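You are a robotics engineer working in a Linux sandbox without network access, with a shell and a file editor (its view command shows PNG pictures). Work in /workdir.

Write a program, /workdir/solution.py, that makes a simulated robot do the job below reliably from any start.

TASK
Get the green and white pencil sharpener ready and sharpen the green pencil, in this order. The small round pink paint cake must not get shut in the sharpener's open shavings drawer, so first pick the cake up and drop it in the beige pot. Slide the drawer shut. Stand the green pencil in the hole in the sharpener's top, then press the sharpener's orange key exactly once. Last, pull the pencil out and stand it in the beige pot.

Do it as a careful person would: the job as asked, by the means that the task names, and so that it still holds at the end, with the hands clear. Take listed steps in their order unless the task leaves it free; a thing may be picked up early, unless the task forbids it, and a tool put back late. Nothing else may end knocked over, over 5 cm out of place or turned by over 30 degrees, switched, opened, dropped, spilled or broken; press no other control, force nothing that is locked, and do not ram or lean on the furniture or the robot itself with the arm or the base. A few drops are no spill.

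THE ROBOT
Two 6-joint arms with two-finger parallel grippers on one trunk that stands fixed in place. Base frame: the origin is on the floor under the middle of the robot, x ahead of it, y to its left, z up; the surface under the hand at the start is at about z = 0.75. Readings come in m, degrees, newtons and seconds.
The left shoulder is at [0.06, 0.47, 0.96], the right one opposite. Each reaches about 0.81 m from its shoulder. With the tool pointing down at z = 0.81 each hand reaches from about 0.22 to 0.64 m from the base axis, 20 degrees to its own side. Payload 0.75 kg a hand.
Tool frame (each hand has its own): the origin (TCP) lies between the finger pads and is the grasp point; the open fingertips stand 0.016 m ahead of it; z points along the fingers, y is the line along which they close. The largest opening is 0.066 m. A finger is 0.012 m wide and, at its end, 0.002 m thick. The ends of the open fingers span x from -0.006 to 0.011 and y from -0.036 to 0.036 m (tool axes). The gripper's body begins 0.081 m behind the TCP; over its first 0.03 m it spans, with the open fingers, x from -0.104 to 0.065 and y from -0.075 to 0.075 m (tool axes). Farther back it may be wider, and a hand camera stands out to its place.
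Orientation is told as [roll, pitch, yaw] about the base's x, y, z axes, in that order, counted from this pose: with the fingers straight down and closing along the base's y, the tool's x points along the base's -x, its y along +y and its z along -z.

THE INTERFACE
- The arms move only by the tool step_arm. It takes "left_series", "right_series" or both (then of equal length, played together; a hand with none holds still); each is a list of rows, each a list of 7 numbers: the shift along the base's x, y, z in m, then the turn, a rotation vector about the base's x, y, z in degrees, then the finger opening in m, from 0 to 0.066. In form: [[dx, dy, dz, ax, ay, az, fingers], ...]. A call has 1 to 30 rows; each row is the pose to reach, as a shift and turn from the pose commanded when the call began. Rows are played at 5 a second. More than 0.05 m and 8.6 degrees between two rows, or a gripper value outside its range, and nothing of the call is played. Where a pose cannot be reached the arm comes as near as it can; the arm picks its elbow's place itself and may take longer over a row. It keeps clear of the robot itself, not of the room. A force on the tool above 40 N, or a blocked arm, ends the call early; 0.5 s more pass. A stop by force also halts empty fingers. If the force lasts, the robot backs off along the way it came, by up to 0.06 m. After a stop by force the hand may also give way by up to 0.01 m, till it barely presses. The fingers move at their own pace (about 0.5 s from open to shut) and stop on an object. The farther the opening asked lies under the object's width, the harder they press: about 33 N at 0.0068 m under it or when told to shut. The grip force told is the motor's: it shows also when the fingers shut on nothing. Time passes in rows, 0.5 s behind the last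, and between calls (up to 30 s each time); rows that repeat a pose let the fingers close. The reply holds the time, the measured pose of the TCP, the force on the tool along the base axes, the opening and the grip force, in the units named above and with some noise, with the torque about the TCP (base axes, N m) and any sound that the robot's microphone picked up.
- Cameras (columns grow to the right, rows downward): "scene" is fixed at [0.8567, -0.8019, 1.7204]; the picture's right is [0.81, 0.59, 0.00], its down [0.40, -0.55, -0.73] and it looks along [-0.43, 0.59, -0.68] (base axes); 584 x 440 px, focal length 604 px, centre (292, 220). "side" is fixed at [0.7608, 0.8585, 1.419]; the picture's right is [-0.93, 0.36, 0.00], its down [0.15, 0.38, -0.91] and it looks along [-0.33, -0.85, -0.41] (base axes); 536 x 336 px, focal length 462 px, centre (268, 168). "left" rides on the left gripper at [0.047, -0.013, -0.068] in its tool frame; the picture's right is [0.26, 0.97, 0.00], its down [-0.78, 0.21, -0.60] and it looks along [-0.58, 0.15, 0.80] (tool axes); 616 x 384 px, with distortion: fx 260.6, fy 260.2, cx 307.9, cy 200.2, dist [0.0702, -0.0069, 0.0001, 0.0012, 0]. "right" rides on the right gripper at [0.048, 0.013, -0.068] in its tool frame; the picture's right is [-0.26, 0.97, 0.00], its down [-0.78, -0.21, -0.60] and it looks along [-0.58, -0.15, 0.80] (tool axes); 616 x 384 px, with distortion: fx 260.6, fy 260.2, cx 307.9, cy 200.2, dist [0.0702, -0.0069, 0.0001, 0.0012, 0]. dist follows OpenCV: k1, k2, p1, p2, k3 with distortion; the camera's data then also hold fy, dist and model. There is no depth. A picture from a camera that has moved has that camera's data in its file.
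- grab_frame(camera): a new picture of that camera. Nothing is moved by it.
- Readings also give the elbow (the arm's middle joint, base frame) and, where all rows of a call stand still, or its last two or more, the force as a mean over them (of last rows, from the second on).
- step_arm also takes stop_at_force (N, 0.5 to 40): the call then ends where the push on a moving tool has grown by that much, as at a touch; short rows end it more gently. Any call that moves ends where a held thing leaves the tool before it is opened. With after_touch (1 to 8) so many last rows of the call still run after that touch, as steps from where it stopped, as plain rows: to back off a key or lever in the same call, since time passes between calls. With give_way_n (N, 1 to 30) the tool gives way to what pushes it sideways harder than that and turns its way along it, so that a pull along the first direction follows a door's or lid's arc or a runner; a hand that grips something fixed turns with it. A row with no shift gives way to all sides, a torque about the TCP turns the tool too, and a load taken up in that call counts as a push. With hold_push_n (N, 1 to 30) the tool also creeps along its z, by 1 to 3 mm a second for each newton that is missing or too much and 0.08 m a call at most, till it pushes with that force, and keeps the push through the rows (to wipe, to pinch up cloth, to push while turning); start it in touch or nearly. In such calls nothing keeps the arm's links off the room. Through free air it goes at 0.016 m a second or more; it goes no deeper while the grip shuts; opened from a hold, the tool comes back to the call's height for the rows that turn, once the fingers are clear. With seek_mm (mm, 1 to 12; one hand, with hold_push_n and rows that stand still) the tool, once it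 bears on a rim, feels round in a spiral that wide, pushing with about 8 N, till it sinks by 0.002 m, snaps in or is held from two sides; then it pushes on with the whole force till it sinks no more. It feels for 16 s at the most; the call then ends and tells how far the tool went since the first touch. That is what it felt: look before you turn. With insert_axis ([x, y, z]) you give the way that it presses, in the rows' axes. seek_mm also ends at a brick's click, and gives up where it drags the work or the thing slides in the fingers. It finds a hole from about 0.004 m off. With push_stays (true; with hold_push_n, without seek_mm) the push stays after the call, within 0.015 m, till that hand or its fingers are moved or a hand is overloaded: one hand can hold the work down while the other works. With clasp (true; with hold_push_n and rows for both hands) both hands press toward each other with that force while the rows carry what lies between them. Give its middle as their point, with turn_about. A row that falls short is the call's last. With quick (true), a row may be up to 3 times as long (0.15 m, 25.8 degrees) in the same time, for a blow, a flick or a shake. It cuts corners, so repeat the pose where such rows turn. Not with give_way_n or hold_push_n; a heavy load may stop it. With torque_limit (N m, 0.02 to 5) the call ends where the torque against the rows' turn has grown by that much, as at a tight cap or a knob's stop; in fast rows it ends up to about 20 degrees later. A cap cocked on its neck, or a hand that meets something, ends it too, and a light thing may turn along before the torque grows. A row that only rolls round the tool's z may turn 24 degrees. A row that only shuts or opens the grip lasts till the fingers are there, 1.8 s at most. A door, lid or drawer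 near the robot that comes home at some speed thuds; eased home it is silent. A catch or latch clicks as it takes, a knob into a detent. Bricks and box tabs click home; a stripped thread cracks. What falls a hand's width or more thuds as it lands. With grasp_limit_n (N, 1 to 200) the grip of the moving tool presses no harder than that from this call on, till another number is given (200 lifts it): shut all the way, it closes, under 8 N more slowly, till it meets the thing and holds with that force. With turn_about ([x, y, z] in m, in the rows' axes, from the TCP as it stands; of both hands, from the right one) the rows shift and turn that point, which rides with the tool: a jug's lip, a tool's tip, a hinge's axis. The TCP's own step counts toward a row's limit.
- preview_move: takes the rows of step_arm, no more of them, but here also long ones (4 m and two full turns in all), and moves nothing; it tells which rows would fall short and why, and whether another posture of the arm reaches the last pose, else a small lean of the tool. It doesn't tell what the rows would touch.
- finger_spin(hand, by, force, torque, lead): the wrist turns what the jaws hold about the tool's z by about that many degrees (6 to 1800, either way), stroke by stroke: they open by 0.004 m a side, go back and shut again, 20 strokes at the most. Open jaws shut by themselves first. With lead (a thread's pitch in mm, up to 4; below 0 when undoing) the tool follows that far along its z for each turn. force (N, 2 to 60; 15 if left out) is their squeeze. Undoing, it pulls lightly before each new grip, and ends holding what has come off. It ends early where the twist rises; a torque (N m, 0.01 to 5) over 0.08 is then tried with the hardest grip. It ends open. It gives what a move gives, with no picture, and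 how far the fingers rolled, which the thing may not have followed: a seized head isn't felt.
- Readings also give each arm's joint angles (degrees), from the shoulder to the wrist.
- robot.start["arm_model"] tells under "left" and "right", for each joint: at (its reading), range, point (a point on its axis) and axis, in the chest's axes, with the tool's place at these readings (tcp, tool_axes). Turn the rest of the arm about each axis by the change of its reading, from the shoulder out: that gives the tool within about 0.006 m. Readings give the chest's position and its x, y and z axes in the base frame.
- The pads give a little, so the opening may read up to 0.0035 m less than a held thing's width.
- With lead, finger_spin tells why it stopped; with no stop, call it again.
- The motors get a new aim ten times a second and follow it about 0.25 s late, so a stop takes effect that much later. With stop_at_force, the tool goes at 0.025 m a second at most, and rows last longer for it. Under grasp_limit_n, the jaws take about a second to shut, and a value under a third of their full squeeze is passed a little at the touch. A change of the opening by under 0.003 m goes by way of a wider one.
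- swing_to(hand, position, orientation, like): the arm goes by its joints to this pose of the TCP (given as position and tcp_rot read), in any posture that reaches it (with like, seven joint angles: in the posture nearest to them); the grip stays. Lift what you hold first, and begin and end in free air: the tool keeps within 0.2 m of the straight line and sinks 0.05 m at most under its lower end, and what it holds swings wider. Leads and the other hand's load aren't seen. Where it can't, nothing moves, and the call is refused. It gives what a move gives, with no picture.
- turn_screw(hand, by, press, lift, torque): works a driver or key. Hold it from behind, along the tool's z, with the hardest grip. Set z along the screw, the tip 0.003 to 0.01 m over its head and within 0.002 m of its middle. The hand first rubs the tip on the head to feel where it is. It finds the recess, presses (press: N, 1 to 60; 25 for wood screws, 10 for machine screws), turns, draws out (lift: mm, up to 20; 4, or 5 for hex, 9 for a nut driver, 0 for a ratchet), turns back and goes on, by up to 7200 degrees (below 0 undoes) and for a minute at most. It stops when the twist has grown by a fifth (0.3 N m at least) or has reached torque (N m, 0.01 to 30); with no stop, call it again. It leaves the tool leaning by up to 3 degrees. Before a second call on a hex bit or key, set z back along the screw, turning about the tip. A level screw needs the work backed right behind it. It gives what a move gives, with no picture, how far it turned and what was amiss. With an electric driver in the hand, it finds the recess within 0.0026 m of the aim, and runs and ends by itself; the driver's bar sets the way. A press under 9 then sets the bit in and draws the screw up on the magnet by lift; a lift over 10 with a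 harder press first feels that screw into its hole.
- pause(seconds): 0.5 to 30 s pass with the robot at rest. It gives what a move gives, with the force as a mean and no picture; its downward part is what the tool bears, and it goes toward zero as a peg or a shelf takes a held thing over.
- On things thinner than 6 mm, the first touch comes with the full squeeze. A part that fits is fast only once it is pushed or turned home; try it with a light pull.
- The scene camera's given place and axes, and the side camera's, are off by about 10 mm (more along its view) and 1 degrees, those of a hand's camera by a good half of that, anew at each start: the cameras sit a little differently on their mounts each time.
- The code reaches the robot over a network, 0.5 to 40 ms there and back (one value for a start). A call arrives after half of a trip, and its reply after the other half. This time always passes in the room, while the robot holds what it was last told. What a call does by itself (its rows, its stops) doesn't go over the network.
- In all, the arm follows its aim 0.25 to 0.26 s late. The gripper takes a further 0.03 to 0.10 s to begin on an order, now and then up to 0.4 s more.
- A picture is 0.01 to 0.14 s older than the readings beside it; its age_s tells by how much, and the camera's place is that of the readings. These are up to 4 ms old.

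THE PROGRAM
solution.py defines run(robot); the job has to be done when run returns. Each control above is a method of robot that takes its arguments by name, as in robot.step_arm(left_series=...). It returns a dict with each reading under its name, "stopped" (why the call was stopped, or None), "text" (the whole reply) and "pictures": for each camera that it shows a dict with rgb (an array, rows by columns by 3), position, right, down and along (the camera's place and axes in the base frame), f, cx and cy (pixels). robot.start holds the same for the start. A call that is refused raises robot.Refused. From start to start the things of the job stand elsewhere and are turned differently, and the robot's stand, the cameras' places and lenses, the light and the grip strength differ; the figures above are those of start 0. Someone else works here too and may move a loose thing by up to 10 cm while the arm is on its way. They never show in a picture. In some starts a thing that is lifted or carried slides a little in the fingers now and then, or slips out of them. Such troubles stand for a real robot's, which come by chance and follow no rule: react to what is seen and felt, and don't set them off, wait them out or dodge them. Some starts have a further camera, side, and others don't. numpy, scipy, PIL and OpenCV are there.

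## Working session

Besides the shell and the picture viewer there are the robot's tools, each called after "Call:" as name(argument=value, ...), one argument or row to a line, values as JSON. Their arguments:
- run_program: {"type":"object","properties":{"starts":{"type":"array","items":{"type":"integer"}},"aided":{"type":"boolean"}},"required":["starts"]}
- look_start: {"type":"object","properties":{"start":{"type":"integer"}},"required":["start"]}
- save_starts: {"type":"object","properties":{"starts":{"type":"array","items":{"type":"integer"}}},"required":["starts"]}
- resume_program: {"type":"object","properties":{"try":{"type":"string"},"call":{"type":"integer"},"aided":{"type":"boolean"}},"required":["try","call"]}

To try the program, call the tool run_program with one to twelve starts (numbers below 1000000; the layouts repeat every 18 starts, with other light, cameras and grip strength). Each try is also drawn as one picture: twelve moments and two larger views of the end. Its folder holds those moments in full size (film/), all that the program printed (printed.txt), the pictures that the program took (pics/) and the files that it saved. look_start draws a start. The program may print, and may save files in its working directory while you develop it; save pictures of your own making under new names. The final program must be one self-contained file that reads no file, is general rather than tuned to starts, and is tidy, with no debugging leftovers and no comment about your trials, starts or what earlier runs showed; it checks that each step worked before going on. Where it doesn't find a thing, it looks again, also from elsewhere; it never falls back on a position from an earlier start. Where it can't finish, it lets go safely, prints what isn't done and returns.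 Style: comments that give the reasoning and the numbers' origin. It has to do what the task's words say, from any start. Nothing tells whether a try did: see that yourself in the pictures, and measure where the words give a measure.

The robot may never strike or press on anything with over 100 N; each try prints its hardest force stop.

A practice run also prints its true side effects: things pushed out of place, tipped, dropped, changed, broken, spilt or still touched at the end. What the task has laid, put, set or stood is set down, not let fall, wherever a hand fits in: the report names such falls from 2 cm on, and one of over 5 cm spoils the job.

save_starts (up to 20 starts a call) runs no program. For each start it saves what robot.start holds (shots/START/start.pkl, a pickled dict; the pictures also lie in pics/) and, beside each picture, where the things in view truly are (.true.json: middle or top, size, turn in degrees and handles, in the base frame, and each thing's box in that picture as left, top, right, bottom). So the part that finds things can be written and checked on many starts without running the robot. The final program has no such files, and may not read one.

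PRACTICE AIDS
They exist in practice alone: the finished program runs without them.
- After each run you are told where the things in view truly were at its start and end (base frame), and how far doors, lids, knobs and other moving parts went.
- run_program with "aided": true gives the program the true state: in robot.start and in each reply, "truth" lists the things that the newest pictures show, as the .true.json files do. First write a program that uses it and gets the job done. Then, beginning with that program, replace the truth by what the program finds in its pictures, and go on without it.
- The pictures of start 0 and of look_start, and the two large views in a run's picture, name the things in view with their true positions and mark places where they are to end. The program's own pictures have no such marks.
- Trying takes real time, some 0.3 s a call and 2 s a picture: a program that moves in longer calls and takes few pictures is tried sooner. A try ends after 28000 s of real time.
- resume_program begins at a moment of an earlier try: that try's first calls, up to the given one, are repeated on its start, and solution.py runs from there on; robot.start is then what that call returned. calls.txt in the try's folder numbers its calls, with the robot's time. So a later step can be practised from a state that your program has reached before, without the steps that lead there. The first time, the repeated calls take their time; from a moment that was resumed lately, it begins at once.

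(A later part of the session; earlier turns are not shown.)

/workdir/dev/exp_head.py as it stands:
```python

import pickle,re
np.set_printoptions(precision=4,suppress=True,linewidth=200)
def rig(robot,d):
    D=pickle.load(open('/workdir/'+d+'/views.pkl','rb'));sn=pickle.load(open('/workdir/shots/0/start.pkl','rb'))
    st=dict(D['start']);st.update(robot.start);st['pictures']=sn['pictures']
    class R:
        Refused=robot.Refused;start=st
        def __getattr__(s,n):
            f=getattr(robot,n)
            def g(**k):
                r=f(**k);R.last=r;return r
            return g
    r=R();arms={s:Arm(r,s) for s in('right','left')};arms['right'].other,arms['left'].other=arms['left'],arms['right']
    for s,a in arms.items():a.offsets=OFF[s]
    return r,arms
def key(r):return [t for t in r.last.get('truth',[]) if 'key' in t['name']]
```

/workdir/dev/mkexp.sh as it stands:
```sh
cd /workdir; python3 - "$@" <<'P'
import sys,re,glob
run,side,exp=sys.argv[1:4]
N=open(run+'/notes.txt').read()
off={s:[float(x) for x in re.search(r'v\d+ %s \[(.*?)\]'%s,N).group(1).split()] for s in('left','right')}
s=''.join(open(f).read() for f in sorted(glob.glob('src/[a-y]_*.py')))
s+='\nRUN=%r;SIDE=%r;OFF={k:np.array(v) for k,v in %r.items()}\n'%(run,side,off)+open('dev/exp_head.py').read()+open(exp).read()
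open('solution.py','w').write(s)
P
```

Call:
resume_program(
  try="runs/021_start109",
  call=139,
  aided=true,
)

```text
start 109: the program ran to its end; ended at 3107 s after 1755 calls; force stops 0; side effects: none; picture: runs/032_start109/film.png
truly, at the start (base frame, m): rose paint cake middle [0.498, 0.012, 0.756], turned 17.0 degrees; brush pot middle [0.294, -0.282, 0.8], turned -107.0 degrees; shavings drawer middle [0.54, -0.072, 0.772], slid to 0.054 (shut 0.0, open 0.055); coloured pencil middle [0.319, -0.138, 0.753], turned -24.0 degrees; sharpener hole top [0.614, -0.07, 0.823], turned -89.0 degrees; sharpener key middle [0.586, -0.071, 0.867], slid to -0.0 (shut 0.0, open 0.003); eraser middle [0.3, 0.0, 0.756], turned -90.0 degrees; ink pad middle [0.449, -0.315, 0.756], turned -90.0 degrees; rubber stamp middle [0.45, -0.41, 0.789], turned -78.0 degrees; ink pad lid middle [0.521, -0.315, 0.753], turned to 180.0 degrees (shut 0.0, open 180.0); electric pencil sharpener middle [0.614, -0.07, 0.808], turned -89.0 degrees; embosser lever middle [0.649, -0.19, 0.846], turned to -24.0 degrees (shut -24.0, open 1.0)
truly, at the end (base frame, m): brush pot middle [0.294, -0.282, 0.8], turned -107.0 degrees; shavings drawer middle [0.595, -0.059, 0.772], slid to 0.0 (shut 0.0, open 0.055); coloured pencil middle [0.612, -0.062, 0.908], turned 60.0 degrees; sharpener hole top [0.615, -0.059, 0.823], turned -89.0 degrees; sharpener key middle [0.587, -0.059, 0.867], slid to -0.0 (shut 0.0, open 0.003); electric pencil sharpener middle [0.615, -0.059, 0.808], turned -89.0 degrees; embosser lever middle [0.649, -0.19, 0.846], turned to -24.0 degrees (shut -24.0, open 1.0); card embosser middle [0.65, -0.19, 0.775], turned -90.0 degrees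; electric pencil sharpener cord middle [0.761, -0.066, 0.763]; electric pencil sharpener plug middle [0.86, -0.07, 0.814], turned -90.0 degrees; ink pad lid middle [0.521, -0.315, 0.753], turned to 180.0 degrees (shut 0.0, open 180.0); eraser middle [0.3, 0.0, 0.756], turned -90.0 degrees; ink pad middle [0.449, -0.315, 0.756], turned -90.0 degrees; rubber stamp middle [0.45, -0.41, 0.789], turned -78.0 degrees; craft dryer cord middle [0.708, -0.402, 0.754]
truly, parts that move: shavings drawer slides from 0 (shut) to 55 (open) mm: 54 at the start, 0 to 54 on the way, 0 at the end; sharpener key slides from 0 (shut) to 3 (open) mm: -0 at the start, -0 to 3 on the way, -0 at the end; ink pad lid turns from 0 (shut) to 180 (open) degrees: 180 at the start, 180 to 180 on the way, 180 at the end; embosser lever turns from -24 (shut) to 1 (open) degrees: -24 at the start, -24 to -24 on the way, -24 at the end
35 0 0 0.0 6 0.021 yaw 59 c0.1 clicks [ 0 64  6] up [70] short 0 Fz [ 4.  8. 12.] dz -10.2 stops 0
35 0 0 0.002 6 0.021 yaw 59 c0.1 clicks [ 0 67  3] up [70] short 0 Fz [ 6.  8. 13.] dz -10.3 stops 0
40 90 0 0.0 6 0.021 yaw 35 c0.2 clicks [ 0 64  6] up [70] short 0 Fz [ 5.  9. 12.] dz -12.2 stops 0
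55 0 0 0.0 6 0.021 yaw 10 c0.1 clicks [ 1 66  3] up [70] short 9 Fz [ 8. 11. 13.] dz -9.6 stops 0
60 90 0 0.0 6 0.021 yaw 70 c0.3 clicks [ 0 70] up [70] short 0 Fz [ 7.  9. 11.] dz -12.3 stops 0
40 0 15 0.0 6 0.021 yaw 7 c0.3 clicks [ 0 64  5  0  1] up [70] short 11 Fz [ 4.  8. 11.] dz -10.8 stops 0
40 -90 0 0.0 6 0.021 yaw 5 c0.1 clicks [ 0 63  7] up [70] short 0 Fz [ 4.  8. 12.] dz -12.2 stops 0
```

```bash
cd /workdir; sed -i 's/^N=70/N=100/; s/^CONFIGS=.*/CONFIGS=[(35,0,0,0.0,1,0.021),(35,0,0,0.0,25,0.021),(60,90,0,0.0,6,0.021),(66,90,0,0.0,6,0.021),(52,90,0,0.0,6,0.021),(60,-90,0,0.0,6,0.021),(66,0,0,0.0,6,0.021)]/' dev/exp5.py; sh dev/mkexp.sh runs/021_start109 right dev/exp5.py
```

```text
(no output)
```

Call:
resume_program(
  try="runs/021_start109",
  call=139,
  aided=true,
)

```text
start 109: the program ran to its end; ended at 4506 s after 2441 calls; force stops 7, the hardest at 40 N; side effects: none; picture: runs/033_start109/film.png
truly, at the start (base frame, m): rose paint cake middle [0.498, 0.012, 0.756], turned 17.0 degrees; brush pot middle [0.294, -0.282, 0.8], turned -107.0 degrees; shavings drawer middle [0.54, -0.072, 0.772], slid to 0.054 (shut 0.0, open 0.055); coloured pencil middle [0.319, -0.138, 0.753], turned -24.0 degrees; sharpener hole top [0.614, -0.07, 0.823], turned -89.0 degrees; sharpener key middle [0.586, -0.071, 0.867], slid to -0.0 (shut 0.0, open 0.003); eraser middle [0.3, 0.0, 0.756], turned -90.0 degrees; ink pad middle [0.449, -0.315, 0.756], turned -90.0 degrees; rubber stamp middle [0.45, -0.41, 0.789], turned -78.0 degrees; ink pad lid middle [0.521, -0.315, 0.753], turned to 180.0 degrees (shut 0.0, open 180.0); electric pencil sharpener middle [0.614, -0.07, 0.808], turned -89.0 degrees; embosser lever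 middle [0.649, -0.19, 0.846], turned to -24.0 degrees (shut -24.0, open 1.0)
truly, at the end (base frame, m): brush pot middle [0.294, -0.282, 0.8], turned -107.0 degrees; coloured pencil middle [0.618, -0.052, 0.908], turned -112.0 degrees; sharpener hole top [0.616, -0.055, 0.823], turned -101.0 degrees; sharpener key middle [0.589, -0.05, 0.867], slid to -0.0 (shut 0.0, open 0.003); electric pencil sharpener middle [0.616, -0.055, 0.808], turned -101.0 degrees; embosser lever middle [0.649, -0.19, 0.846], turned to -24.0 degrees (shut -24.0, open 1.0); card embosser middle [0.65, -0.19, 0.775], turned -90.0 degrees; electric pencil sharpener cord middle [0.761, -0.073, 0.764]; electric pencil sharpener plug middle [0.86, -0.07, 0.814], turned -90.0 degrees; ink pad lid middle [0.521, -0.315, 0.753], turned to 180.0 degrees (shut 0.0, open 180.0); eraser middle [0.3, 0.0, 0.756], turned -90.0 degrees; ink pad middle [0.449, -0.315, 0.756], turned -90.0 degrees; rubber stamp middle [0.45, -0.41, 0.789], turned -78.0 degrees; craft dryer cord middle [0.708, -0.402, 0.754]
truly, parts that move: shavings drawer slides from 0 (shut) to 55 (open) mm: 54 at the start, 0 to 54 on the way, 0 at the end; sharpener key slides from 0 (shut) to 3 (open) mm: -0 at the start, -0 to 3 on the way, -0 at the end; ink pad lid turns from 0 (shut) to 180 (open) degrees: 180 at the start, 180 to 180 on the way, 180 at the end; embosser lever turns from -24 (shut) to 1 (open) degrees: -24 at the start, -24 to -24 on the way, -24 at the end
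35 0 0 0.0 1 0.021 yaw 59 c0.1 clicks [ 0 93] up [93] short 1 Fz [ 4.  8. 13.] dz -10.4 stops 7
35 0 0 0.0 25 0.021 yaw 59 c0.1 clicks [ 0 89 11] up [100] short 2 Fz [ 6. 10. 15.] dz -10.6 stops 0
60 90 0 0.0 6 0.021 yaw 70 c0.1 clicks [  0 100] up [100] short 0 Fz [ 8. 10. 12.] dz -11.7 stops 0
66 90 0 0.0 6 0.021 yaw 14 c0.1 clicks [ 0 94  6] up [100] short 0 Fz [ 7. 10. 12.] dz -12.1 stops 0
52 90 0 0.0 6 0.021 yaw 59 c0.1 clicks [ 0 90 10] up [100] short 0 Fz [ 7.  9. 12.] dz -11.7 stops 0
60 -90 0 0.0 6 0.021 yaw 10 c0.2 clicks [  0 100] up [100] short 0 Fz [ 7.  9. 12.] dz -12.2 stops 0
66 0 0 0.0 6 0.021 yaw 14 c0.1 clicks [ 1 98  1] up [100] short 4 Fz [ 8. 11. 13.] dz -9.4 stops 0
```

```bash
cd /workdir; sed -i 's/^N=100/N=60/; s/^CONFIGS=.*/CONFIGS=[(t,90,0,0.0,16,0.021) for t in (54,56,58,60,62,64,66)]+[(60,94,0,0.0,16,0.021),(60,-94,0,0.0,16,0.021)]+[(52,90,0,0.0,2,0.021)]*2/' dev/exp5.py; sh dev/mkexp.sh runs/024_start205 left dev/exp5.py
```

```text
(no output)
```

Call:
resume_program(
  try="runs/024_start205",
  call=137,
  aided=true,
)

```text
start 205: the program ran to its end; ended at 5091 s after 2423 calls; force stops 1, the hardest at 40 N; side effects: none; picture: runs/034_start205/film.png
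truly, at the start (base frame, m): rose paint cake middle [0.49, -0.04, 0.756], turned 34.0 degrees; brush pot middle [0.31, -0.118, 0.8], turned -111.0 degrees; shavings drawer middle [0.54, 0.028, 0.772], slid to 0.054 (shut 0.0, open 0.055); coloured pencil middle [0.372, 0.052, 0.753], turned 71.0 degrees; sharpener hole top [0.614, 0.03, 0.823], turned -89.0 degrees; sharpener key middle [0.586, 0.029, 0.867], slid to -0.0 (shut 0.0, open 0.003); ink pad middle [0.449, -0.215, 0.756], turned -90.0 degrees; eraser middle [0.3, 0.1, 0.756], turned -90.0 degrees; rubber stamp middle [0.45, -0.31, 0.789], turned -78.0 degrees; ink pad lid middle [0.521, -0.215, 0.753], turned to 180.0 degrees (shut 0.0, open 180.0); embosser lever middle [0.649, -0.09, 0.846], turned to -24.0 degrees (shut -24.0, open 1.0); electric pencil sharpener middle [0.614, 0.03, 0.808], turned -89.0 degrees; card embosser middle [0.65, -0.09, 0.775], turned -90.0 degrees; dryer switch middle [0.59, -0.4, 0.805], slid to 0.0 (shut 0.0, open 0.01); craft dryer middle [0.555, -0.4, 0.776], turned 180.0 degrees
truly, at the end (base frame, m): rose paint cake middle [0.31, -0.118, 0.762], turned 24.0 degrees; brush pot middle [0.31, -0.118, 0.8], turned -111.0 degrees; shavings drawer middle [0.595, 0.025, 0.772], slid to 0.0 (shut 0.0, open 0.055); coloured pencil middle [0.612, 0.029, 0.908], turned -45.0 degrees; sharpener hole top [0.614, 0.027, 0.823], turned -85.0 degrees; sharpener key middle [0.586, 0.025, 0.867], slid to -0.0 (shut 0.0, open 0.003); electric pencil sharpener middle [0.614, 0.027, 0.808], turned -85.0 degrees; embosser lever middle [0.649, -0.09, 0.846], turned to -24.0 degrees (shut -24.0, open 1.0); card embosser middle [0.65, -0.09, 0.775], turned -90.0 degrees; electric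 pencil sharpener cord middle [0.761, 0.029, 0.763]; ink pad lid middle [0.521, -0.215, 0.753], turned to 180.0 degrees (shut 0.0, open 180.0); electric pencil sharpener plug middle [0.86, 0.03, 0.814], turned -90.0 degrees; ink pad middle [0.449, -0.215, 0.756], turned -90.0 degrees; eraser middle [0.3, 0.1, 0.756], turned -90.0 degrees; rubber stamp middle [0.45, -0.31, 0.789], turned -78.0 degrees; craft dryer cord middle [0.708, -0.302, 0.754]
truly, parts that move: shavings drawer slides from 0 (shut) to 55 (open) mm: 54 at the start, -0 to 54 on the way, 0 at the end; sharpener key slides from 0 (shut) to 3 (open) mm: -0 at the start, -0 to 3 on the way, -0 at the end; ink pad lid turns from 0 (shut) to 180 (open) degrees: 180 at the start, 180 to 180 on the way, 180 at the end; embosser lever turns from -24 (shut) to 1 (open) degrees: -24 at the start, -24 to -24 on the way, -24 at the end; dryer switch slides from 0 (shut) to 10 (open) mm: 0 at the start, 0 to 0 on the way, 0 at the end
54 90 0 0.0 16 0.021 yaw -4 c0.2 clicks [ 0 59  1] up [60] short 0 Fz [ 5.  8. 10.] dz -10.5 stops 0
56 90 0 0.0 16 0.021 yaw -4 c0.0 clicks [ 0 60] up [60] short 0 Fz [ 6.  8. 11.] dz -10.6 stops 0
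58 90 0 0.0 16 0.021 yaw -5 c0.0 clicks [ 0 60] up [60] short 0 Fz [ 6.  8. 11.] dz -10.5 stops 0
60 90 0 0.0 16 0.021 yaw -5 c0.0 clicks [ 0 60] up [60] short 0 Fz [ 6.  8. 11.] dz -10.5 stops 0
62 90 0 0.0 16 0.021 yaw -5 c0.0 clicks [ 0 60] up [60] short 0 Fz [ 6.  8. 10.] dz -10.6 stops 0
64 90 0 0.0 16 0.021 yaw -5 c0.0 clicks [ 0 59  1] up [60] short 0 Fz [ 7.  9. 11.] dz -10.7 stops 0
66 90 0 0.0 16 0.021 yaw -5 c0.0 clicks [ 0 60] up [60] short 0 Fz [ 7.  8. 10.] dz -10.8 stops 0
60 94 0 0.0 16 0.021 yaw -5 c0.0 clicks [ 9 51] up [60] short 18 Fz [ 6.  8. 11.] dz -11.7 stops 0
60 -94 0 0.0 16 0.021 yaw -70 c0.2 clicks [ 1 59] up [60] short 2 Fz [ 6.  8. 10.] dz -12.7 stops 0
52 90 0 0.0 2 0.021 yaw -59 c0.3 clicks [ 0 56  4] up [60] short 0 Fz [ 5.  8. 10.] dz -11.8 stops 0
52 90 0 0.0 2 0.021 yaw -14 c0.2 clicks [ 0 58  1] up [59] short 0 Fz [ 5.  8. 11.] dz -10.6 stops 1
```

```bash
cd /workdir && ls src dev && wc -l src/* && cat dev/mk.sh
```

```text
dev:
base0.py
cams.py
crop.py
data.py
ed.py
exp1.py
exp2.py
exp3.py
exp4.py
exp5.py
exp_head.py
kin0.py
lat0.py
lib.py
m1.png
m2.png
mk.sh
mkexp.sh
mont.py
n.sh
plan0.py
plan1.py
r5.py
reg.py
summ.py
t1.py
t10.py
t11.py
t12.py
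t13.py
t14.py
t15.py
t16.py
t17.py
t18.py
t19.py
t2.py
t20.py
t21.py
t22.py
t23.py
t24.py
t25.py
t26.py
t27.py
t28.py
t29.py
t3.py
t30.py
t31.py
t32.py
t33.py
t34.py
t35.py
t4.py
t40.py
t41.py
t42.py
t43.py
t44.py
t45.py
t46.py
t47.py
t5.py
t6.py
t7.py
t8.py
t9.py
tail.py
vis0.py

src:
a_geometry.py
b_kinematics.py
c_view.py
d_arm.py
e_find.py
f_room.py
g_plan.py
h_job.py
   85 src/a_geometry.py
   69 src/b_kinematics.py
  222 src/c_view.py
  228 src/d_arm.py
  384 src/e_find.py
   79 src/f_room.py
  262 src/g_plan.py
  506 src/h_job.py
 1835 total
cd /workdir; cat src/[a-y]_*.py > solution.py; [ "$1" = final ] || cat dev/tail.py >> solution.py; python3 -m py_compile solution.py
```

```bash
cd /workdir && cat src/a_* src/b_*
```

```text
from collections import namedtuple
from contextlib import suppress
from itertools import product

import cv2
import numpy as np
from scipy.ndimage import (binary_closing, binary_dilation, binary_opening, distance_transform_edt, find_objects,
                           label, uniform_filter)
from scipy.optimize import least_squares
from scipy.spatial import cKDTree
from scipy.spatial.transform import Rotation

# ----------------------------------------------------------------------------
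# Geometry helpers. Lengths in m, angles in degrees, a pose is (position, axes).
# ----------------------------------------------------------------------------
UP = np.array([0.0, 0.0, 1.0])
FINGERS_DOWN = np.diag([-1.0, 1.0, -1.0])   # tool axes at roll = pitch = yaw = 0


def rot_z(angle):
    c, s = np.cos(np.radians(angle)), np.sin(np.radians(angle))
    return np.array([[c, -s, 0.0], [s, c, 0.0], [0.0, 0.0, 1.0]])


def rot_y(angle):
    c, s = np.cos(np.radians(angle)), np.sin(np.radians(angle))
    return np.array([[c, 0.0, s], [0.0, 1.0, 0.0], [-s, 0.0, c]])


def rot_x(angle):
    c, s = np.cos(np.radians(angle)), np.sin(np.radians(angle))
    return np.array([[1.0, 0.0, 0.0], [0.0, c, -s], [0.0, s, c]])


def to_matrix(rotvec):
    return cv2.Rodrigues(np.radians(np.asarray(rotvec, float)))[0]


def to_rotvec(matrix):
    return Rotation.from_matrix(matrix).as_rotvec(degrees=True)


def norm(v):
    return float(np.linalg.norm(v))


def unit(v):
    return np.asarray(v, float) / np.linalg.norm(v)


def wrap(angle):
    return (angle + 180.0) % 360.0 - 180.0


def heading(v):
    return float(np.degrees(np.arctan2(v[1], v[0])))


def level(angle):
    """The horizontal unit vector with this heading."""
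    return rot_z(angle)[:, 0]


def at_height(point, z):
    return np.array([point[0], point[1], z])


def angle_between(a, b):
    return float(np.degrees(np.arccos(np.clip(unit(a) @ unit(b), -1.0, 1.0))))


def turn_between(axes, other_axes):
    return norm(to_rotvec(axes @ other_axes.T))


def shortest_turn(a, b):
    """The smallest rotation that takes direction a to direction b."""
    axis = np.cross(unit(a), unit(b))
    return to_matrix(axis / (norm(axis) + 1e-12) * angle_between(a, b))


def tool_axes(yaw, tilt=0.0, lean=0.0):
    """Fingers down, swung forward (toward heading yaw) by tilt and sideways by lean."""
    return rot_z(yaw) @ rot_x(lean) @ rot_y(180.0 - tilt)


# ----------------------------------------------------------------------------
# Kinematics: waist, shoulder, elbow, forearm roll, wrist pitch, wrist roll.
# All functions take one posture or an array of them.
# ----------------------------------------------------------------------------
def turning(angles, first, second):
    """Rotation matrices that turn axis `first` toward axis `second`."""
    a = np.radians(angles)
    m = np.zeros(np.shape(a) + (3, 3))
    m[..., 3 - first - second, 3 - first - second] = 1.0
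    m[..., first, first] = m[..., second, second] = np.cos(a)
    m[..., second, first], m[..., first, second] = np.sin(a), -np.sin(a)
    return m


class Kinematics:
    """One arm, with its measures taken from the robot's own arm model."""

    def __init__(self, start, side):
        model = start["arm_model"][side]
        point = np.array(model["point"])
        # The left arm counts its three roll joints the other way round; joint 2 is a dummy.
        self.signs = np.array([-1, 1, 1, -1, 1, -1]) if side == "left" else np.ones(6)
        self.limits = np.delete(np.array(model["range"]), 2, axis=0)
        self.shoulder = np.array(start["chest position"]) + point[1]
        self.upper, self.fore = norm(point[3] - point[1]), norm(point[5] - point[3])
        self.hand = norm(model["tcp"] - point[5])
        self.crank = np.degrees(np.arctan2(0.06, 0.3))    # the upper arm is 0.3 m long with a 0.06 m dog-leg
        # Behind the shoulders are the robot's own posts, which the arm would dodge in its own way.
        self.limits[0] = -97.0, 97.0
        # The elbow is used neither nearly straight nor so folded that the hand is at the arm's own foot.
        self.limits[2] = self.crank + 14.0, 165.0

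    def from_reading(self, angles):
        return np.delete(np.array(angles, float), 2) * self.signs

    def links(self, q):
        """Elbow, wrist, TCP and tool axes."""
        q = np.asarray(q, float)
        waist = turning(q[..., 0], 0, 1)
        elbow = self.shoulder + self.upper * (waist @ turning(q[..., 1] + self.crank, 2, 0))[..., 2]
        fore = waist @ turning(q[..., 1] + q[..., 2], 2, 0)
        wrist = elbow + self.fore * fore[..., 2]
        axes = fore @ turning(q[..., 3], 0, 1) @ turning(q[..., 4], 2, 0) @ turning(q[..., 5], 0, 1)
        return elbow, wrist, wrist + self.hand * axes[..., 2], axes

    def forward(self, q):
        return self.links(q)[2:]

    def inverse(self, pos, axes, roll=0.0):
        """Elbow-up posture with the forearm roll nearest to `roll`; out of reach, the arm is straight."""
        w = pos - self.hand * axes[..., 2] - self.shoulder
        d = np.clip(np.linalg.norm(w, axis=-1), 0.05, self.upper + self.fore - 1e-6)
        chord = np.degrees(np.arctan2(np.hypot(w[..., 0], w[..., 1]), w[..., 2]))
        at_shoulder = np.degrees(np.arccos((self.upper ** 2 + d * d - self.fore ** 2) / (2 * self.upper * d)))
        at_wrist = np.degrees(np.arccos((self.fore ** 2 + d * d - self.upper ** 2) / (2 * self.fore * d)))
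        waist = np.degrees(np.arctan2(w[..., 1], w[..., 0]))
        shoulder = chord - at_shoulder - self.crank
        m = np.swapaxes(turning(waist, 0, 1) @ turning(chord + at_wrist, 2, 0), -1, -2) @ axes
        fore_roll = np.degrees(np.arctan2(m[..., 1, 2], m[..., 0, 2]))
        pitch = np.degrees(np.arccos(np.clip(m[..., 2, 2], -1.0, 1.0)))
        hand_roll = np.degrees(np.arctan2(m[..., 2, 1], -m[..., 2, 0]))
        flip = np.abs(wrap(fore_roll - roll)) > 90.0
        return np.stack([waist, shoulder, chord + at_wrist - shoulder, wrap(fore_roll + 180.0 * flip),
                         np.where(flip, -pitch, pitch), wrap(hand_roll + 180.0 * flip)], -1)

    def room(self, q):
        """Degrees left to the nearest end of a joint's useful range."""
        return np.minimum(q - self.limits[:, 0], self.limits[:, 1] - q).min(-1)
```

```bash
cd /workdir && cat src/c_* src/d_*
```

```text
# ----------------------------------------------------------------------------
# Pictures and where they were taken from
# ----------------------------------------------------------------------------
class View:
    """One picture with its lens and its (correctable) pose."""

    def __init__(self, picture):
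        self.rgb = np.ascontiguousarray(np.asarray(picture["rgb"])[..., :3], dtype=np.uint8)
        self.pos = np.array(picture["position"], float)
        u, _, vt = np.linalg.svd(np.column_stack([picture["right"], picture["down"], picture["along"]]))
        self.axes = u @ vt
        self.f = float(picture["f"])
        self.lens = np.array([[self.f, 0.0, picture["cx"]],
                              [0.0, picture.get("fy", self.f), picture["cy"]],
                              [0.0, 0.0, 1.0]])
        self.dist = np.array(picture.get("dist", np.zeros(5)), float)
        self.located = False     # True once the pose comes from the table's weave
        self.bare = None         # then: the cells of the weave that the picture shows
        self.taken = None        # of a hand's picture: joint readings, and its given pose in the tool frame

    def project(self, points):
        """Pixels of points; what is behind or far beside the camera lands outside the picture."""
        c = (np.asarray(points, float) - self.pos) @ self.axes
        depth = np.maximum(c[..., 2], 1e-4)
        x, y = c[..., 0] / depth, c[..., 1] / depth
        k1, k2, p1, p2, k3 = self.dist
        r2 = np.minimum(x * x + y * y, 3.0)
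        radial = 1.0 + r2 * (k1 + r2 * (k2 + r2 * k3))
        near = r2 < 3.0
        u = x * radial + near * (2 * p1 * x * y + p2 * (r2 + 2 * x * x))
        v = y * radial + near * (p1 * (r2 + 2 * y * y) + 2 * p2 * x * y)
        return np.stack([u * self.lens[0, 0] + self.lens[0, 2], v * self.lens[1, 1] + self.lens[1, 2]], -1)

    def rays(self, pixels):
        pixels = np.asarray(pixels, float)
        flat = cv2.undistortPointsIter(pixels.reshape(-1, 1, 2), self.lens, self.dist, None, None,
                                       (cv2.TERM_CRITERIA_COUNT, 12, 0)).reshape(-1, 2)
        d = np.column_stack([flat, np.ones(len(flat))]) @ self.axes.T
        return (d / np.linalg.norm(d, axis=1, keepdims=True)).reshape(pixels.shape[:-1] + (3,))

    def on_plane(self, pixels, z):
        """Where the rays of these pixels meet the level plane at height z."""
        d = self.rays(pixels)
        return self.pos + d * ((z - self.pos[2]) / np.minimum(d[..., 2:], -0.02))

    def shows(self, points, margin=0.0):
        uv = self.project(points)
        size = np.array(self.rgb.shape[1::-1]) - 1.0
        return ((uv >= margin) & (uv <= size - margin)).all(-1)

    def sample(self, points, image, outside=0.0):
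        """The image's values at the pixels of a 2-d array of points."""
        uv = np.clip(self.project(points), -1e4, 1e4).astype(np.float32)
        return cv2.remap(image, uv[..., 0], uv[..., 1], cv2.INTER_LINEAR, borderValue=outside)

    def pixel_size(self, point):
        """Metres that one pixel spans at this point."""
        return float((np.asarray(point) - self.pos) @ self.axes[:, 2]) / self.f


def plane_grid(x_range, y_range, z, step):
    x, y = np.meshgrid(np.arange(*x_range, step), np.arange(*y_range, step), indexing="ij")
    return np.stack([x, y, np.full_like(x, z)], -1)


# The table top is woven cane: a square lattice of dark holes that runs along the base's axes.
WEAVE_PITCH = np.array([0.0145, 0.0133])    # hole to hole along x and y, measured against known things
WEAVE_Z = 0.744                              # it lies under 6 mm of glass
CELL_SAMPLES = 10                           # samples across one cell for its fingerprint
MAP_FIRST, MAP_SHAPE = np.array([0, -56]), (72, 84)   # cells: about x 0 to 1.04 m, y -0.74 to 0.37 m


class Weave:
    """Finds a camera's true pose from the weave.

    The readings are centimetres and degrees off, and the hole allows a few millimetres. The lattice
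    tells a camera's tilt, turn, height and its place within a cell; no two cells of the weave look
    quite alike, so comparing them with a map gathered from this run's own pictures tells which cell.
    """

    def __init__(self):
        self.prints = np.zeros(MAP_SHAPE + (CELL_SAMPLES ** 2,), np.float32)
        self.origin = None

    def locate(self, view, doubt):
        """Corrects the view's pose, looking up to `doubt` cells away. Leaves it as it is on failure.

        With no doubt, the pose has to be good to a third of a cell and a degree already.
        """
        pos, axes = view.pos, view.axes
        for _ in range(2):      # after a large turn, the holes are found better a second time
            fit = self._fit_lattice(view)
            if fit is None or fit[2] < 1.0:
                break
        view.located = fit is not None and self._match_cells(view, *fit[:2], doubt)
        if not doubt and (norm(view.pos - pos) > 0.005 or turn_between(view.axes, axes) > 1.0):
            view.located = False
        if not view.located:
            view.pos, view.axes = pos, axes
        return view.located

    @staticmethod
    def _hole_pixels(view):
        """Dark spots of a hole's size in the picture laid flat on the table."""
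        step = 0.0012
        reach = min(3.0 * (view.pos[2] - WEAVE_Z), 1.2)      # farther off the view is too flat
        coarse = plane_grid((0.15, 0.85), (-0.6, 0.3), WEAVE_Z, 0.01)
        seen = coarse[view.shows(coarse) & (np.linalg.norm(coarse - view.pos, axis=-1) < reach + 0.1)]
        if len(seen) < 30:
            return np.zeros((0, 2))
        low, high = seen.min(0) - 0.01, seen.max(0) + 0.01
        grid = plane_grid((low[0], high[0]), (low[1], high[1]), WEAVE_Z, step)
        flat = view.sample(grid, cv2.GaussianBlur(view.rgb[..., 0].astype(np.float32), (0, 0), 0.6))
        fine, wide = cv2.GaussianBlur(flat, (0, 0), 1.8), cv2.GaussianBlur(flat, (0, 0), 3.6)
        dark = (wide - fine) / (wide + 20.0)
        inside = cv2.erode((flat > 0).astype(np.uint8), np.ones((11, 11)), borderValue=0) > 0
        i, j = np.nonzero((dark == cv2.dilate(dark, np.ones((7, 7)))) & (dark > 0.07) & inside)
        peak = dark[i, j]
        di = 0.5 * (dark[i - 1, j] - dark[i + 1, j]) / (dark[i - 1, j] + dark[i + 1, j] - 2 * peak - 1e-9)
        dj = 0.5 * (dark[i, j - 1] - dark[i, j + 1]) / (dark[i, j - 1] + dark[i, j + 1] - 2 * peak - 1e-9)
        return view.project(grid[i, j] + step * np.column_stack([di, dj, 0 * di]))

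    def _fit_lattice(self, view):
        """Turns and lifts the view till the holes form the lattice.

        Returns the holes' cells, the lattice's phase and how many degrees the view was turned.
        """
        pixels = self._hole_pixels(view)
        if len(pixels) < 25:
            return None
        rays = view.rays(pixels)

        def cells(change):
            d = rays @ to_matrix(change[:3]).T
            drop = WEAVE_Z - view.pos[2] - 0.01 * change[3]
            return (view.pos[:2] + d[:, :2] * (drop / np.minimum(d[:, 2:], -0.02))) / WEAVE_PITCH

        # First by the steps between neighbours, which needs no numbering of the holes.
        change = np.zeros(4)
        for tolerance in (0.3, 0.2, 0.15):
            at = cells(change)
            tree, pairs = cKDTree(at), []
            for step in ((1, 0), (0, 1)):
                ahead, neighbour = tree.query(at + step)
                in_row = np.nonzero((ahead < tolerance) & (tree.query(at - step)[0] < tolerance))[0]
                pairs.append(np.column_stack([in_row, neighbour[in_row], np.tile(step, (len(in_row), 1))]))
            pairs = np.vstack(pairs)
            if len(pairs) < 20:
                return None

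            def step_errors(c):
                at = cells(c)
                return (at[pairs[:, 1]] - at[pairs[:, 0]] - pairs[:, 2:]).ravel()

            change = least_squares(step_errors, change, loss="soft_l1", f_scale=0.05, xtol=1e-4).x
        # Then by the holes' places in the whole lattice.
        holes = np.unique(pairs[:, :2])
        for _ in range(2):
            at = cells(change)[holes]
            phase = np.angle(np.exp(2j * np.pi * at).mean(0)) / (2 * np.pi)
            index = np.round(at - phase)
            fit = least_squares(lambda c: (cells(c)[holes] - index - c[4:]).ravel(), np.r_[change, phase],
                                loss="cauchy", f_scale=0.08, xtol=1e-5)
            change, phase = fit.x[:4], fit.x[4:]
        good = np.abs(fit.fun.reshape(-1, 2)).max(1) < 0.12
        if good.sum() < 50 or good.mean() < 0.6:
            return None
        view.axes = to_matrix(change[:3]) @ view.axes
        view.pos = view.pos + UP * 0.01 * change[3]
        return index[good].astype(int), phase, norm(change)

    def _match_cells(self, view, index, phase, doubt):
        """Shifts the view by the whole cells at which its fingerprints fit the map; adds them to it."""
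        if self.origin is not None:
            whole = np.round(self.origin - phase).astype(int)
            index, phase = index - whole, phase + whole
        index = index[((index - MAP_FIRST > doubt) & (index - MAP_FIRST < np.array(MAP_SHAPE) - 1 - doubt)).all(1)]
        if len(index) < 20:
            return False
        across = (np.arange(CELL_SAMPLES) + 0.5) / CELL_SAMPLES - 0.5
        offsets = np.stack(np.meshgrid(across, across, indexing="ij"), -1).reshape(-1, 2)
        xy = (index[:, None] + phase + offsets) * WEAVE_PITCH
        blur = max(0.3, 0.0005 / np.median([view.pixel_size(at_height(p, WEAVE_Z)) for p in xy[::5, 0]]))
        image = cv2.GaussianBlur(view.rgb[..., 1].astype(np.float32), (0, 0), blur)
        looks = view.sample(np.dstack([xy, np.full(xy.shape[:2], WEAVE_Z)]), image)
        looks = (looks - looks.mean(1, keepdims=True)) / (looks.std(1, keepdims=True) + 1e-3)
        # A fingerprint is what sets a cell apart from the mean of its neighbours.
        i, j = (index - MAP_FIRST).T
        sheet, filled = np.zeros_like(self.prints), np.zeros(MAP_SHAPE, np.float32)
        sheet[i, j], filled[i, j] = looks, 1.0
        prints = looks - uniform_filter(sheet, (3, 3, 1))[i, j] / uniform_filter(filled, 3)[i, j, None]
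        prints /= np.linalg.norm(prints, axis=1, keepdims=True) + 1e-3

        shift = (0, 0)
        if self.origin is None:
            self.origin = phase
        elif doubt:
            length = np.linalg.norm(self.prints, axis=-1) + 1e-6
            scores = {}
            for a in range(-doubt, doubt + 1):
                for b in range(-doubt, doubt + 1):
                    likeness = (self.prints[i + a, j + b] * prints).sum(1) / length[i + a, j + b]
                    scores[a, b] = likeness.sum() / np.sqrt(max((length[i + a, j + b] > 0.01).sum(), 15))
            second, best = sorted(scores.values())[-2:]
            # The best of the wrong shifts scores about 1, the right one 4 to 10.
            if best < 2.0 or best < 1.6 * second:
                return False
            shift = max(scores, key=scores.get)
        view.pos = view.pos + at_height((shift + self.origin - phase) * WEAVE_PITCH, 0.0)
        view.bare = np.zeros(MAP_SHAPE, bool)
        view.bare[i + shift[0], j + shift[1]] = True
        if doubt:
            self.prints[i + shift[0], j + shift[1]] += prints
        return True

    def shows_bare(self, view, points):
        """Whether the view shows bare weave behind these points, so that nothing can be at them."""
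        behind = view.pos + (points - view.pos) * ((view.pos[2] - WEAVE_Z) / (view.pos[2] - points[..., 2:]))
        cell = np.round(behind[..., :2] / WEAVE_PITCH - self.origin).astype(int) - MAP_FIRST
        cell = np.clip(cell, 0, np.array(MAP_SHAPE) - 1)
        return view.bare[cell[..., 0], cell[..., 1]] & (points[..., 2] < view.pos[2])

# ----------------------------------------------------------------------------
# Moving an arm to true poses
# ----------------------------------------------------------------------------
OPEN = 0.066
ROW_SHIFT, ROW_TURN = 0.047, 8.2      # a little under what one row may hold
# A joint rests this many degrees short of its aim, on the side it came from (measured at the readings).
FRICTION = np.array([0.12, 1.15, 0.45, 0.15, 0.27, 0.15])

# The hand as balls (x, y, z, radius) in the tool frame, measured in the other hand's camera.
# A finger's y counts outward from its pad. The radii hold some millimetres for the arm's errors.
FINGER_BALLS = np.array([(x * side, y, z, radius) for x, y, z, radius in (
    (0.004, 0.001, 0.014, 0.002), (0.006, 0.004, 0.002, 0.005), (0.011, 0.009, -0.018, 0.011),
    (0.017, 0.014, -0.043, 0.017), (0.010, 0.015, -0.065, 0.022)) for side in (1, -1)])
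BODY_BALLS = np.array([(-0.004, y, -0.087, 0.030) for y in (-0.06, -0.03, 0.0, 0.03, 0.06)]       # finger rail
                      + [(0.053, y, -0.083, 0.020) for y in (-0.014, 0.014)]                      # small camera
                      + [(-0.095, 0.0, -0.118, 0.038), (-0.05, 0.0, -0.125, 0.028)]               # box on its back
                      + [(-0.008, 0.0, -0.125, 0.038), (0.0, 0.0, -0.16, 0.045)])                 # motors
TIP_BALLS = 8       # the first so many balls of both fingers may come down to the table
TIP_AHEAD, TIP_HALF_WIDTH = 0.016, 0.006
FLARE = 0.4         # from its end a finger widens by this much a length, to either side and at its back


class Setback(Exception):
    """Something did not go as planned; the step is begun anew from what is seen."""


class Arm:
    """Moves one arm by its true joint angles.

    A reading is the true angle less a fixed offset of up to some degrees. The offsets, and how the
    camera sits on the hand, are fitted to the pictures that the weave has located.
    """

    def __init__(self, robot, side):
        self.robot, self.side, self.other = robot, side, None
        self.told = Kinematics(robot.start, side)       # the arm as the readings have it
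        self.kin = Kinematics(robot.start, side)        # the arm where it truly stands
        self.offsets = np.zeros(6)
        self.mount = np.zeros(6)        # camera's shift (mm) and turn, in its own axes
        self.shots = []                 # for each located picture: how it was taken, and its true pose
        self.push = np.array([-FRICTION, FRICTION])     # extra aim that a joint needs going down / up
        self.aim = None                 # the commanded pose, known exactly after anchor()
        self.opening = OPEN
        self.clicks = 0                 # how many of this arm's moves have made something click
        self.load = np.zeros((0, 4))    # balls of what the hand holds
        self.read(robot.start)
        first = View(robot.start["pictures"][side])
        self.place(first)
        self.camera_in_tool = first.taken[1:]

    def read(self, reply):
        side = self.side
        self.width = reply[side + "_grip_width"]
        self.reading = self.told.from_reading(reply[side + "_joint angles"])
        # The pose is told more finely than the joints; use it wherever it fixes them well.
        if abs(self.reading[4]) > 12.0 and self.reading[2] > 22.0:
            axes = Rotation.from_euler("xyz", reply[side + "_tcp_rot"], degrees=True).as_matrix() @ FINGERS_DOWN
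            self.reading = self.told.inverse(np.array(reply[side + "_position"]), axes, self.reading[3])

    @property
    def q(self):
        return self.reading + self.offsets

    @property
    def pose(self):
        return self.kin.forward(self.q)

    def solve(self, pos, axes):
        return self.kin.inverse(np.asarray(pos, float), axes, self.q[3])

    def room(self, q):
        return self.kin.room(q - self.offsets)

    def balls(self, q, opening, loaded=True):
        """Centres and radii of balls that cover the arm in these postures."""
        fingers = (FINGER_BALLS + [0.0, opening / 2.0, 0.0, 0.0])[:, None] * [[1, 1, 1, 1], [1, -1, 1, 1]]
        hand = np.vstack([fingers.reshape(-1, 4), BODY_BALLS, self.load[:None if loaded else 0]])
        elbow, wrist, pos, axes = self.kin.links(q)
        forearm = elbow[..., None, :] + np.linspace(0.0, 1.0, 6)[:, None] * (wrist - elbow)[..., None, :]
        centres = np.concatenate([pos[..., None, :] + hand[:, :3] @ np.swapaxes(axes, -1, -2), forearm], -2)
        return centres, np.r_[hand[:, 3], [0.05] * 6]

    def gap_to_other(self, centres, radii):
        """The least room between these balls and the other arm as it stands."""
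        their, their_radii = self.other.balls(self.other.q, self.other.width)
        distance = np.linalg.norm(centres[..., None, :] - their, axis=-1)
        return (distance - their_radii - radii[:, None]).min((-1, -2))

    # -- calibration ---------------------------------------------------------
    def _camera(self, readings, pos_in_tool, axes_in_tool, offsets, shift, mount):
        pos, axes = self.told.forward(readings + offsets)
        camera_axes = axes @ axes_in_tool
        camera_pos = pos + shift + (axes @ pos_in_tool[..., None])[..., 0] + camera_axes @ mount[:3] / 1000.0
        return camera_pos, camera_axes @ to_matrix(mount[3:])

    def place(self, view):
        """Gives a picture of this hand the pose that the calibration has for it."""
        if view.taken is None:
            pos, axes = self.told.forward(self.reading)
            view.taken = self.reading.copy(), axes.T @ (view.pos - pos), axes.T @ view.axes
        view.pos, view.axes = self._camera(*view.taken, self.offsets, self.kin.shoulder - self.told.shoulder,
                                           self.mount)

    def calibrate(self, view):
        """Fits the joints' offsets, the shoulder's place and the camera's mount, with one more picture."""
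        self.shots.append((*view.taken, view.pos, view.axes))
        *taken, seen_pos, seen_axes = (np.array(column) for column in zip(*self.shots))
        # A picture is good to about 0.5 mm and 0.1 degrees; the newest are nearest to the work at hand.
        weight = np.ones((len(self.shots), 1))
        weight[-2:] = 1.5
        spread = np.r_[[2.5] * 6, 20.0, 20.0, 4.0, [5.0] * 3, [0.4] * 3]      # what is to be expected of each

        def errors(x):
            pos, axes = self._camera(*taken, x[:6], x[6:9] / 1000.0, x[9:])
            turn = to_rotvec(seen_axes @ np.swapaxes(axes, 1, 2))
            return np.r_[(weight * np.hstack([(seen_pos - pos) / 0.0005, turn / 0.1])).ravel(), x / spread]

        start = np.r_[self.offsets, 1000.0 * (self.kin.shoulder - self.told.shoulder), self.mount]
        x = least_squares(errors, start, loss="soft_l1", f_scale=2.0).x
        self.offsets, self.kin.shoulder, self.mount = x[:6], self.told.shoulder + x[6:9] / 1000.0, x[9:]

    # -- motion --------------------------------------------------------------
    def _rest_aim(self, readings):
        """The aim that leaves the joints at these readings with no pull against their friction."""
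        wrist = self.told.links(readings)[1]
        reach = np.linalg.norm((wrist - self.told.shoulder)[..., :2], axis=-1)
        # The arm's weight sags the shoulder by 1.1 degrees at 0.38 m of reach and 1.75 at 0.55 m.
        return readings - np.array([0, -0.2, 0.25, 0, 0.15, 0]) - reach[..., None] * np.array([0, 3.55, 0, 0, 0, 0])

    def anchor(self):
        """Rows count from the commanded pose, which no reading tells; swing_to sets it outright."""
        aim = self._rest_aim(self.reading)
        pos, axes = self.told.forward(aim)
        angles = Rotation.from_matrix(axes @ FINGERS_DOWN).as_euler("xyz", degrees=True)
        like = np.insert(aim * self.told.signs, 2, 0.0)
        self.aim = pos, axes
        with suppress(self.robot.Refused):      # then this aim is still the best guess
            self.read(self.robot.swing_to(hand=self.side, position=pos.tolist(), orientation=angles.tolist(),
                                          like=like.tolist()))

    def _step(self, rows):
        reply = self.robot.step_arm(**{self.side + "_series": rows})
        self.read(reply)
        self.other.read(reply)
        self.clicks += "click" in str(reply.get("heard"))
        if reply["stopped"]:
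            self.aim = None     # a stop moves the commanded pose
            raise Setback(reply["stopped"])

    def _play(self, aims):
        """Sends these joint aims as rows, with rows put in between wherever a step is too long."""
        if self.aim is None:
            self.anchor()
        poses, last = [], self.told.inverse(*self.aim, aims[0][3])
        for aim in aims:
            for count in range(1, 40):
                pos, axes = self.told.forward(np.linspace(last, aim, count + 1))
                pos[0], axes[0] = poses[-1] if poses else self.aim
                turns = np.linalg.norm(to_rotvec(axes[1:] @ np.swapaxes(axes[:-1], 1, 2)), axis=1)
                if np.linalg.norm(np.diff(pos, axis=0), axis=1).max() < ROW_SHIFT and turns.max() < ROW_TURN:
                    break
            poses += zip(pos[1:], axes[1:])
            last = aim
        while poses:
            # A call's turn is one rotation vector, so it has to stay well under a half turn.
            turns = to_rotvec(np.array([axes for _, axes in poses[:30]]) @ self.aim[1].T)
            count = int(np.argmax(np.r_[np.linalg.norm(turns, axis=1) > 150.0, True]))
            rows = [[*(pos - self.aim[0]).tolist(), *turn.tolist(), self.opening]
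                    for (pos, _), turn in zip(poses[:count], turns)]
            self._step(rows)
            self.aim, poses = poses[count - 1], poses[count:]

    def follow(self, path, learn=True, relax=True):
        """Goes through these true postures, one a row, each joint aimed beyond its friction."""
        path = np.asarray(path) - self.offsets
        steps = np.diff(np.vstack([self.reading, path]), axis=0)
        way = np.clip(steps / 0.03, -1.0, 1.0)
        extra = np.where(way > 0, self.push[1], self.push[0]) * np.abs(way)
        aims = self._rest_aim(path) + extra
        # Two rows let the joints arrive; taking the extra off again keeps them from creeping on.
        self._play([*aims, aims[-1], aims[-1]] + [self._rest_aim(path[-1])] * relax)
        if np.abs(path[-1] - self.reading).max() > 6.0:     # friction and a firm push explain half of this
            self.aim = None
            raise Setback("the %s arm did not get where it was sent" % self.side)
        if learn:
            short = np.clip(path[-1] - self.reading, -0.4, 0.4) * (np.abs(way[-1]) == 1.0)
            self.push[(way[-1] > 0).astype(int), np.arange(6)] += 0.6 * short
            self.push = np.clip(self.push, [-FRICTION - 0.6, FRICTION - 0.7], [-FRICTION + 0.7, FRICTION + 0.6])

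    def joint_path(self, start, goal, step=0.035):
        """A straight path in the joints, eased at both ends, in rows of at most `step` at the TCP."""
        pos, axes = self.kin.forward(np.linspace(start, goal, 12))
        turn = np.linalg.norm(to_rotvec(axes[1:] @ np.swapaxes(axes[:-1], 1, 2)), axis=1).sum()
        rows = max(np.linalg.norm(np.diff(pos, axis=0), axis=1).sum() / step, turn / (200.0 * step),
                   np.abs(goal - start).max() / 9.0)
        share = np.linspace(0.0, 1.0, int(np.ceil(1.25 * rows)) + 2)[1:, None]
        return start + (goal - start) * (0.5 * share + 0.25 * (1.0 - np.cos(np.pi * share)))

    def line_path(self, pos, axes, step):
        """A path that takes the TCP straight to this pose."""
        here, now = self.pose
        turn = to_rotvec(axes @ now.T)
        share = np.linspace(0.0, 1.0, int(max(norm(pos - here) / step, norm(turn) / 4.0)) + 2)[1:, None]
        turns = Rotation.from_rotvec(turn * share, degrees=True).as_matrix()
        return self.solve(here + (pos - here) * share, turns @ now)

    def move_line(self, pos, axes=None, step=0.015, **how):
        self.follow(self.line_path(np.asarray(pos, float), self.pose[1] if axes is None else axes, step), **how)

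    def settle(self, pos, axes, tolerance=0.0012, point=np.zeros(3), tries=6, **how):
        """Nudges the arm till this point of the tool is where the pose has it (one tolerance, or one an axis)."""
        for _ in range(tries):
            here, now = self.pose
            if norm((pos + axes @ point - here - now @ point) / tolerance) < 1.0 and turn_between(axes, now) < 1.0:
                return
            self.move_line(pos, axes, step=0.008, **how)

    def dip(self, start, depth):
        """Takes the TCP `depth` lower than the posture `start` has it, by the shoulder alone, and keeps the push."""
        reach = norm((self.kin.forward(start)[0] - self.kin.shoulder)[:2])
        path = np.tile(start, (6, 1))
        path[:, 1] = np.linspace(self.q[1], start[1] + np.degrees(depth / reach), 7)[1:]
        self.follow(path, learn=False, relax=False)

    def grip(self, opening):
        self.opening = float(opening)
        self._step([[0.0] * 6 + [self.opening]] * 2)
```

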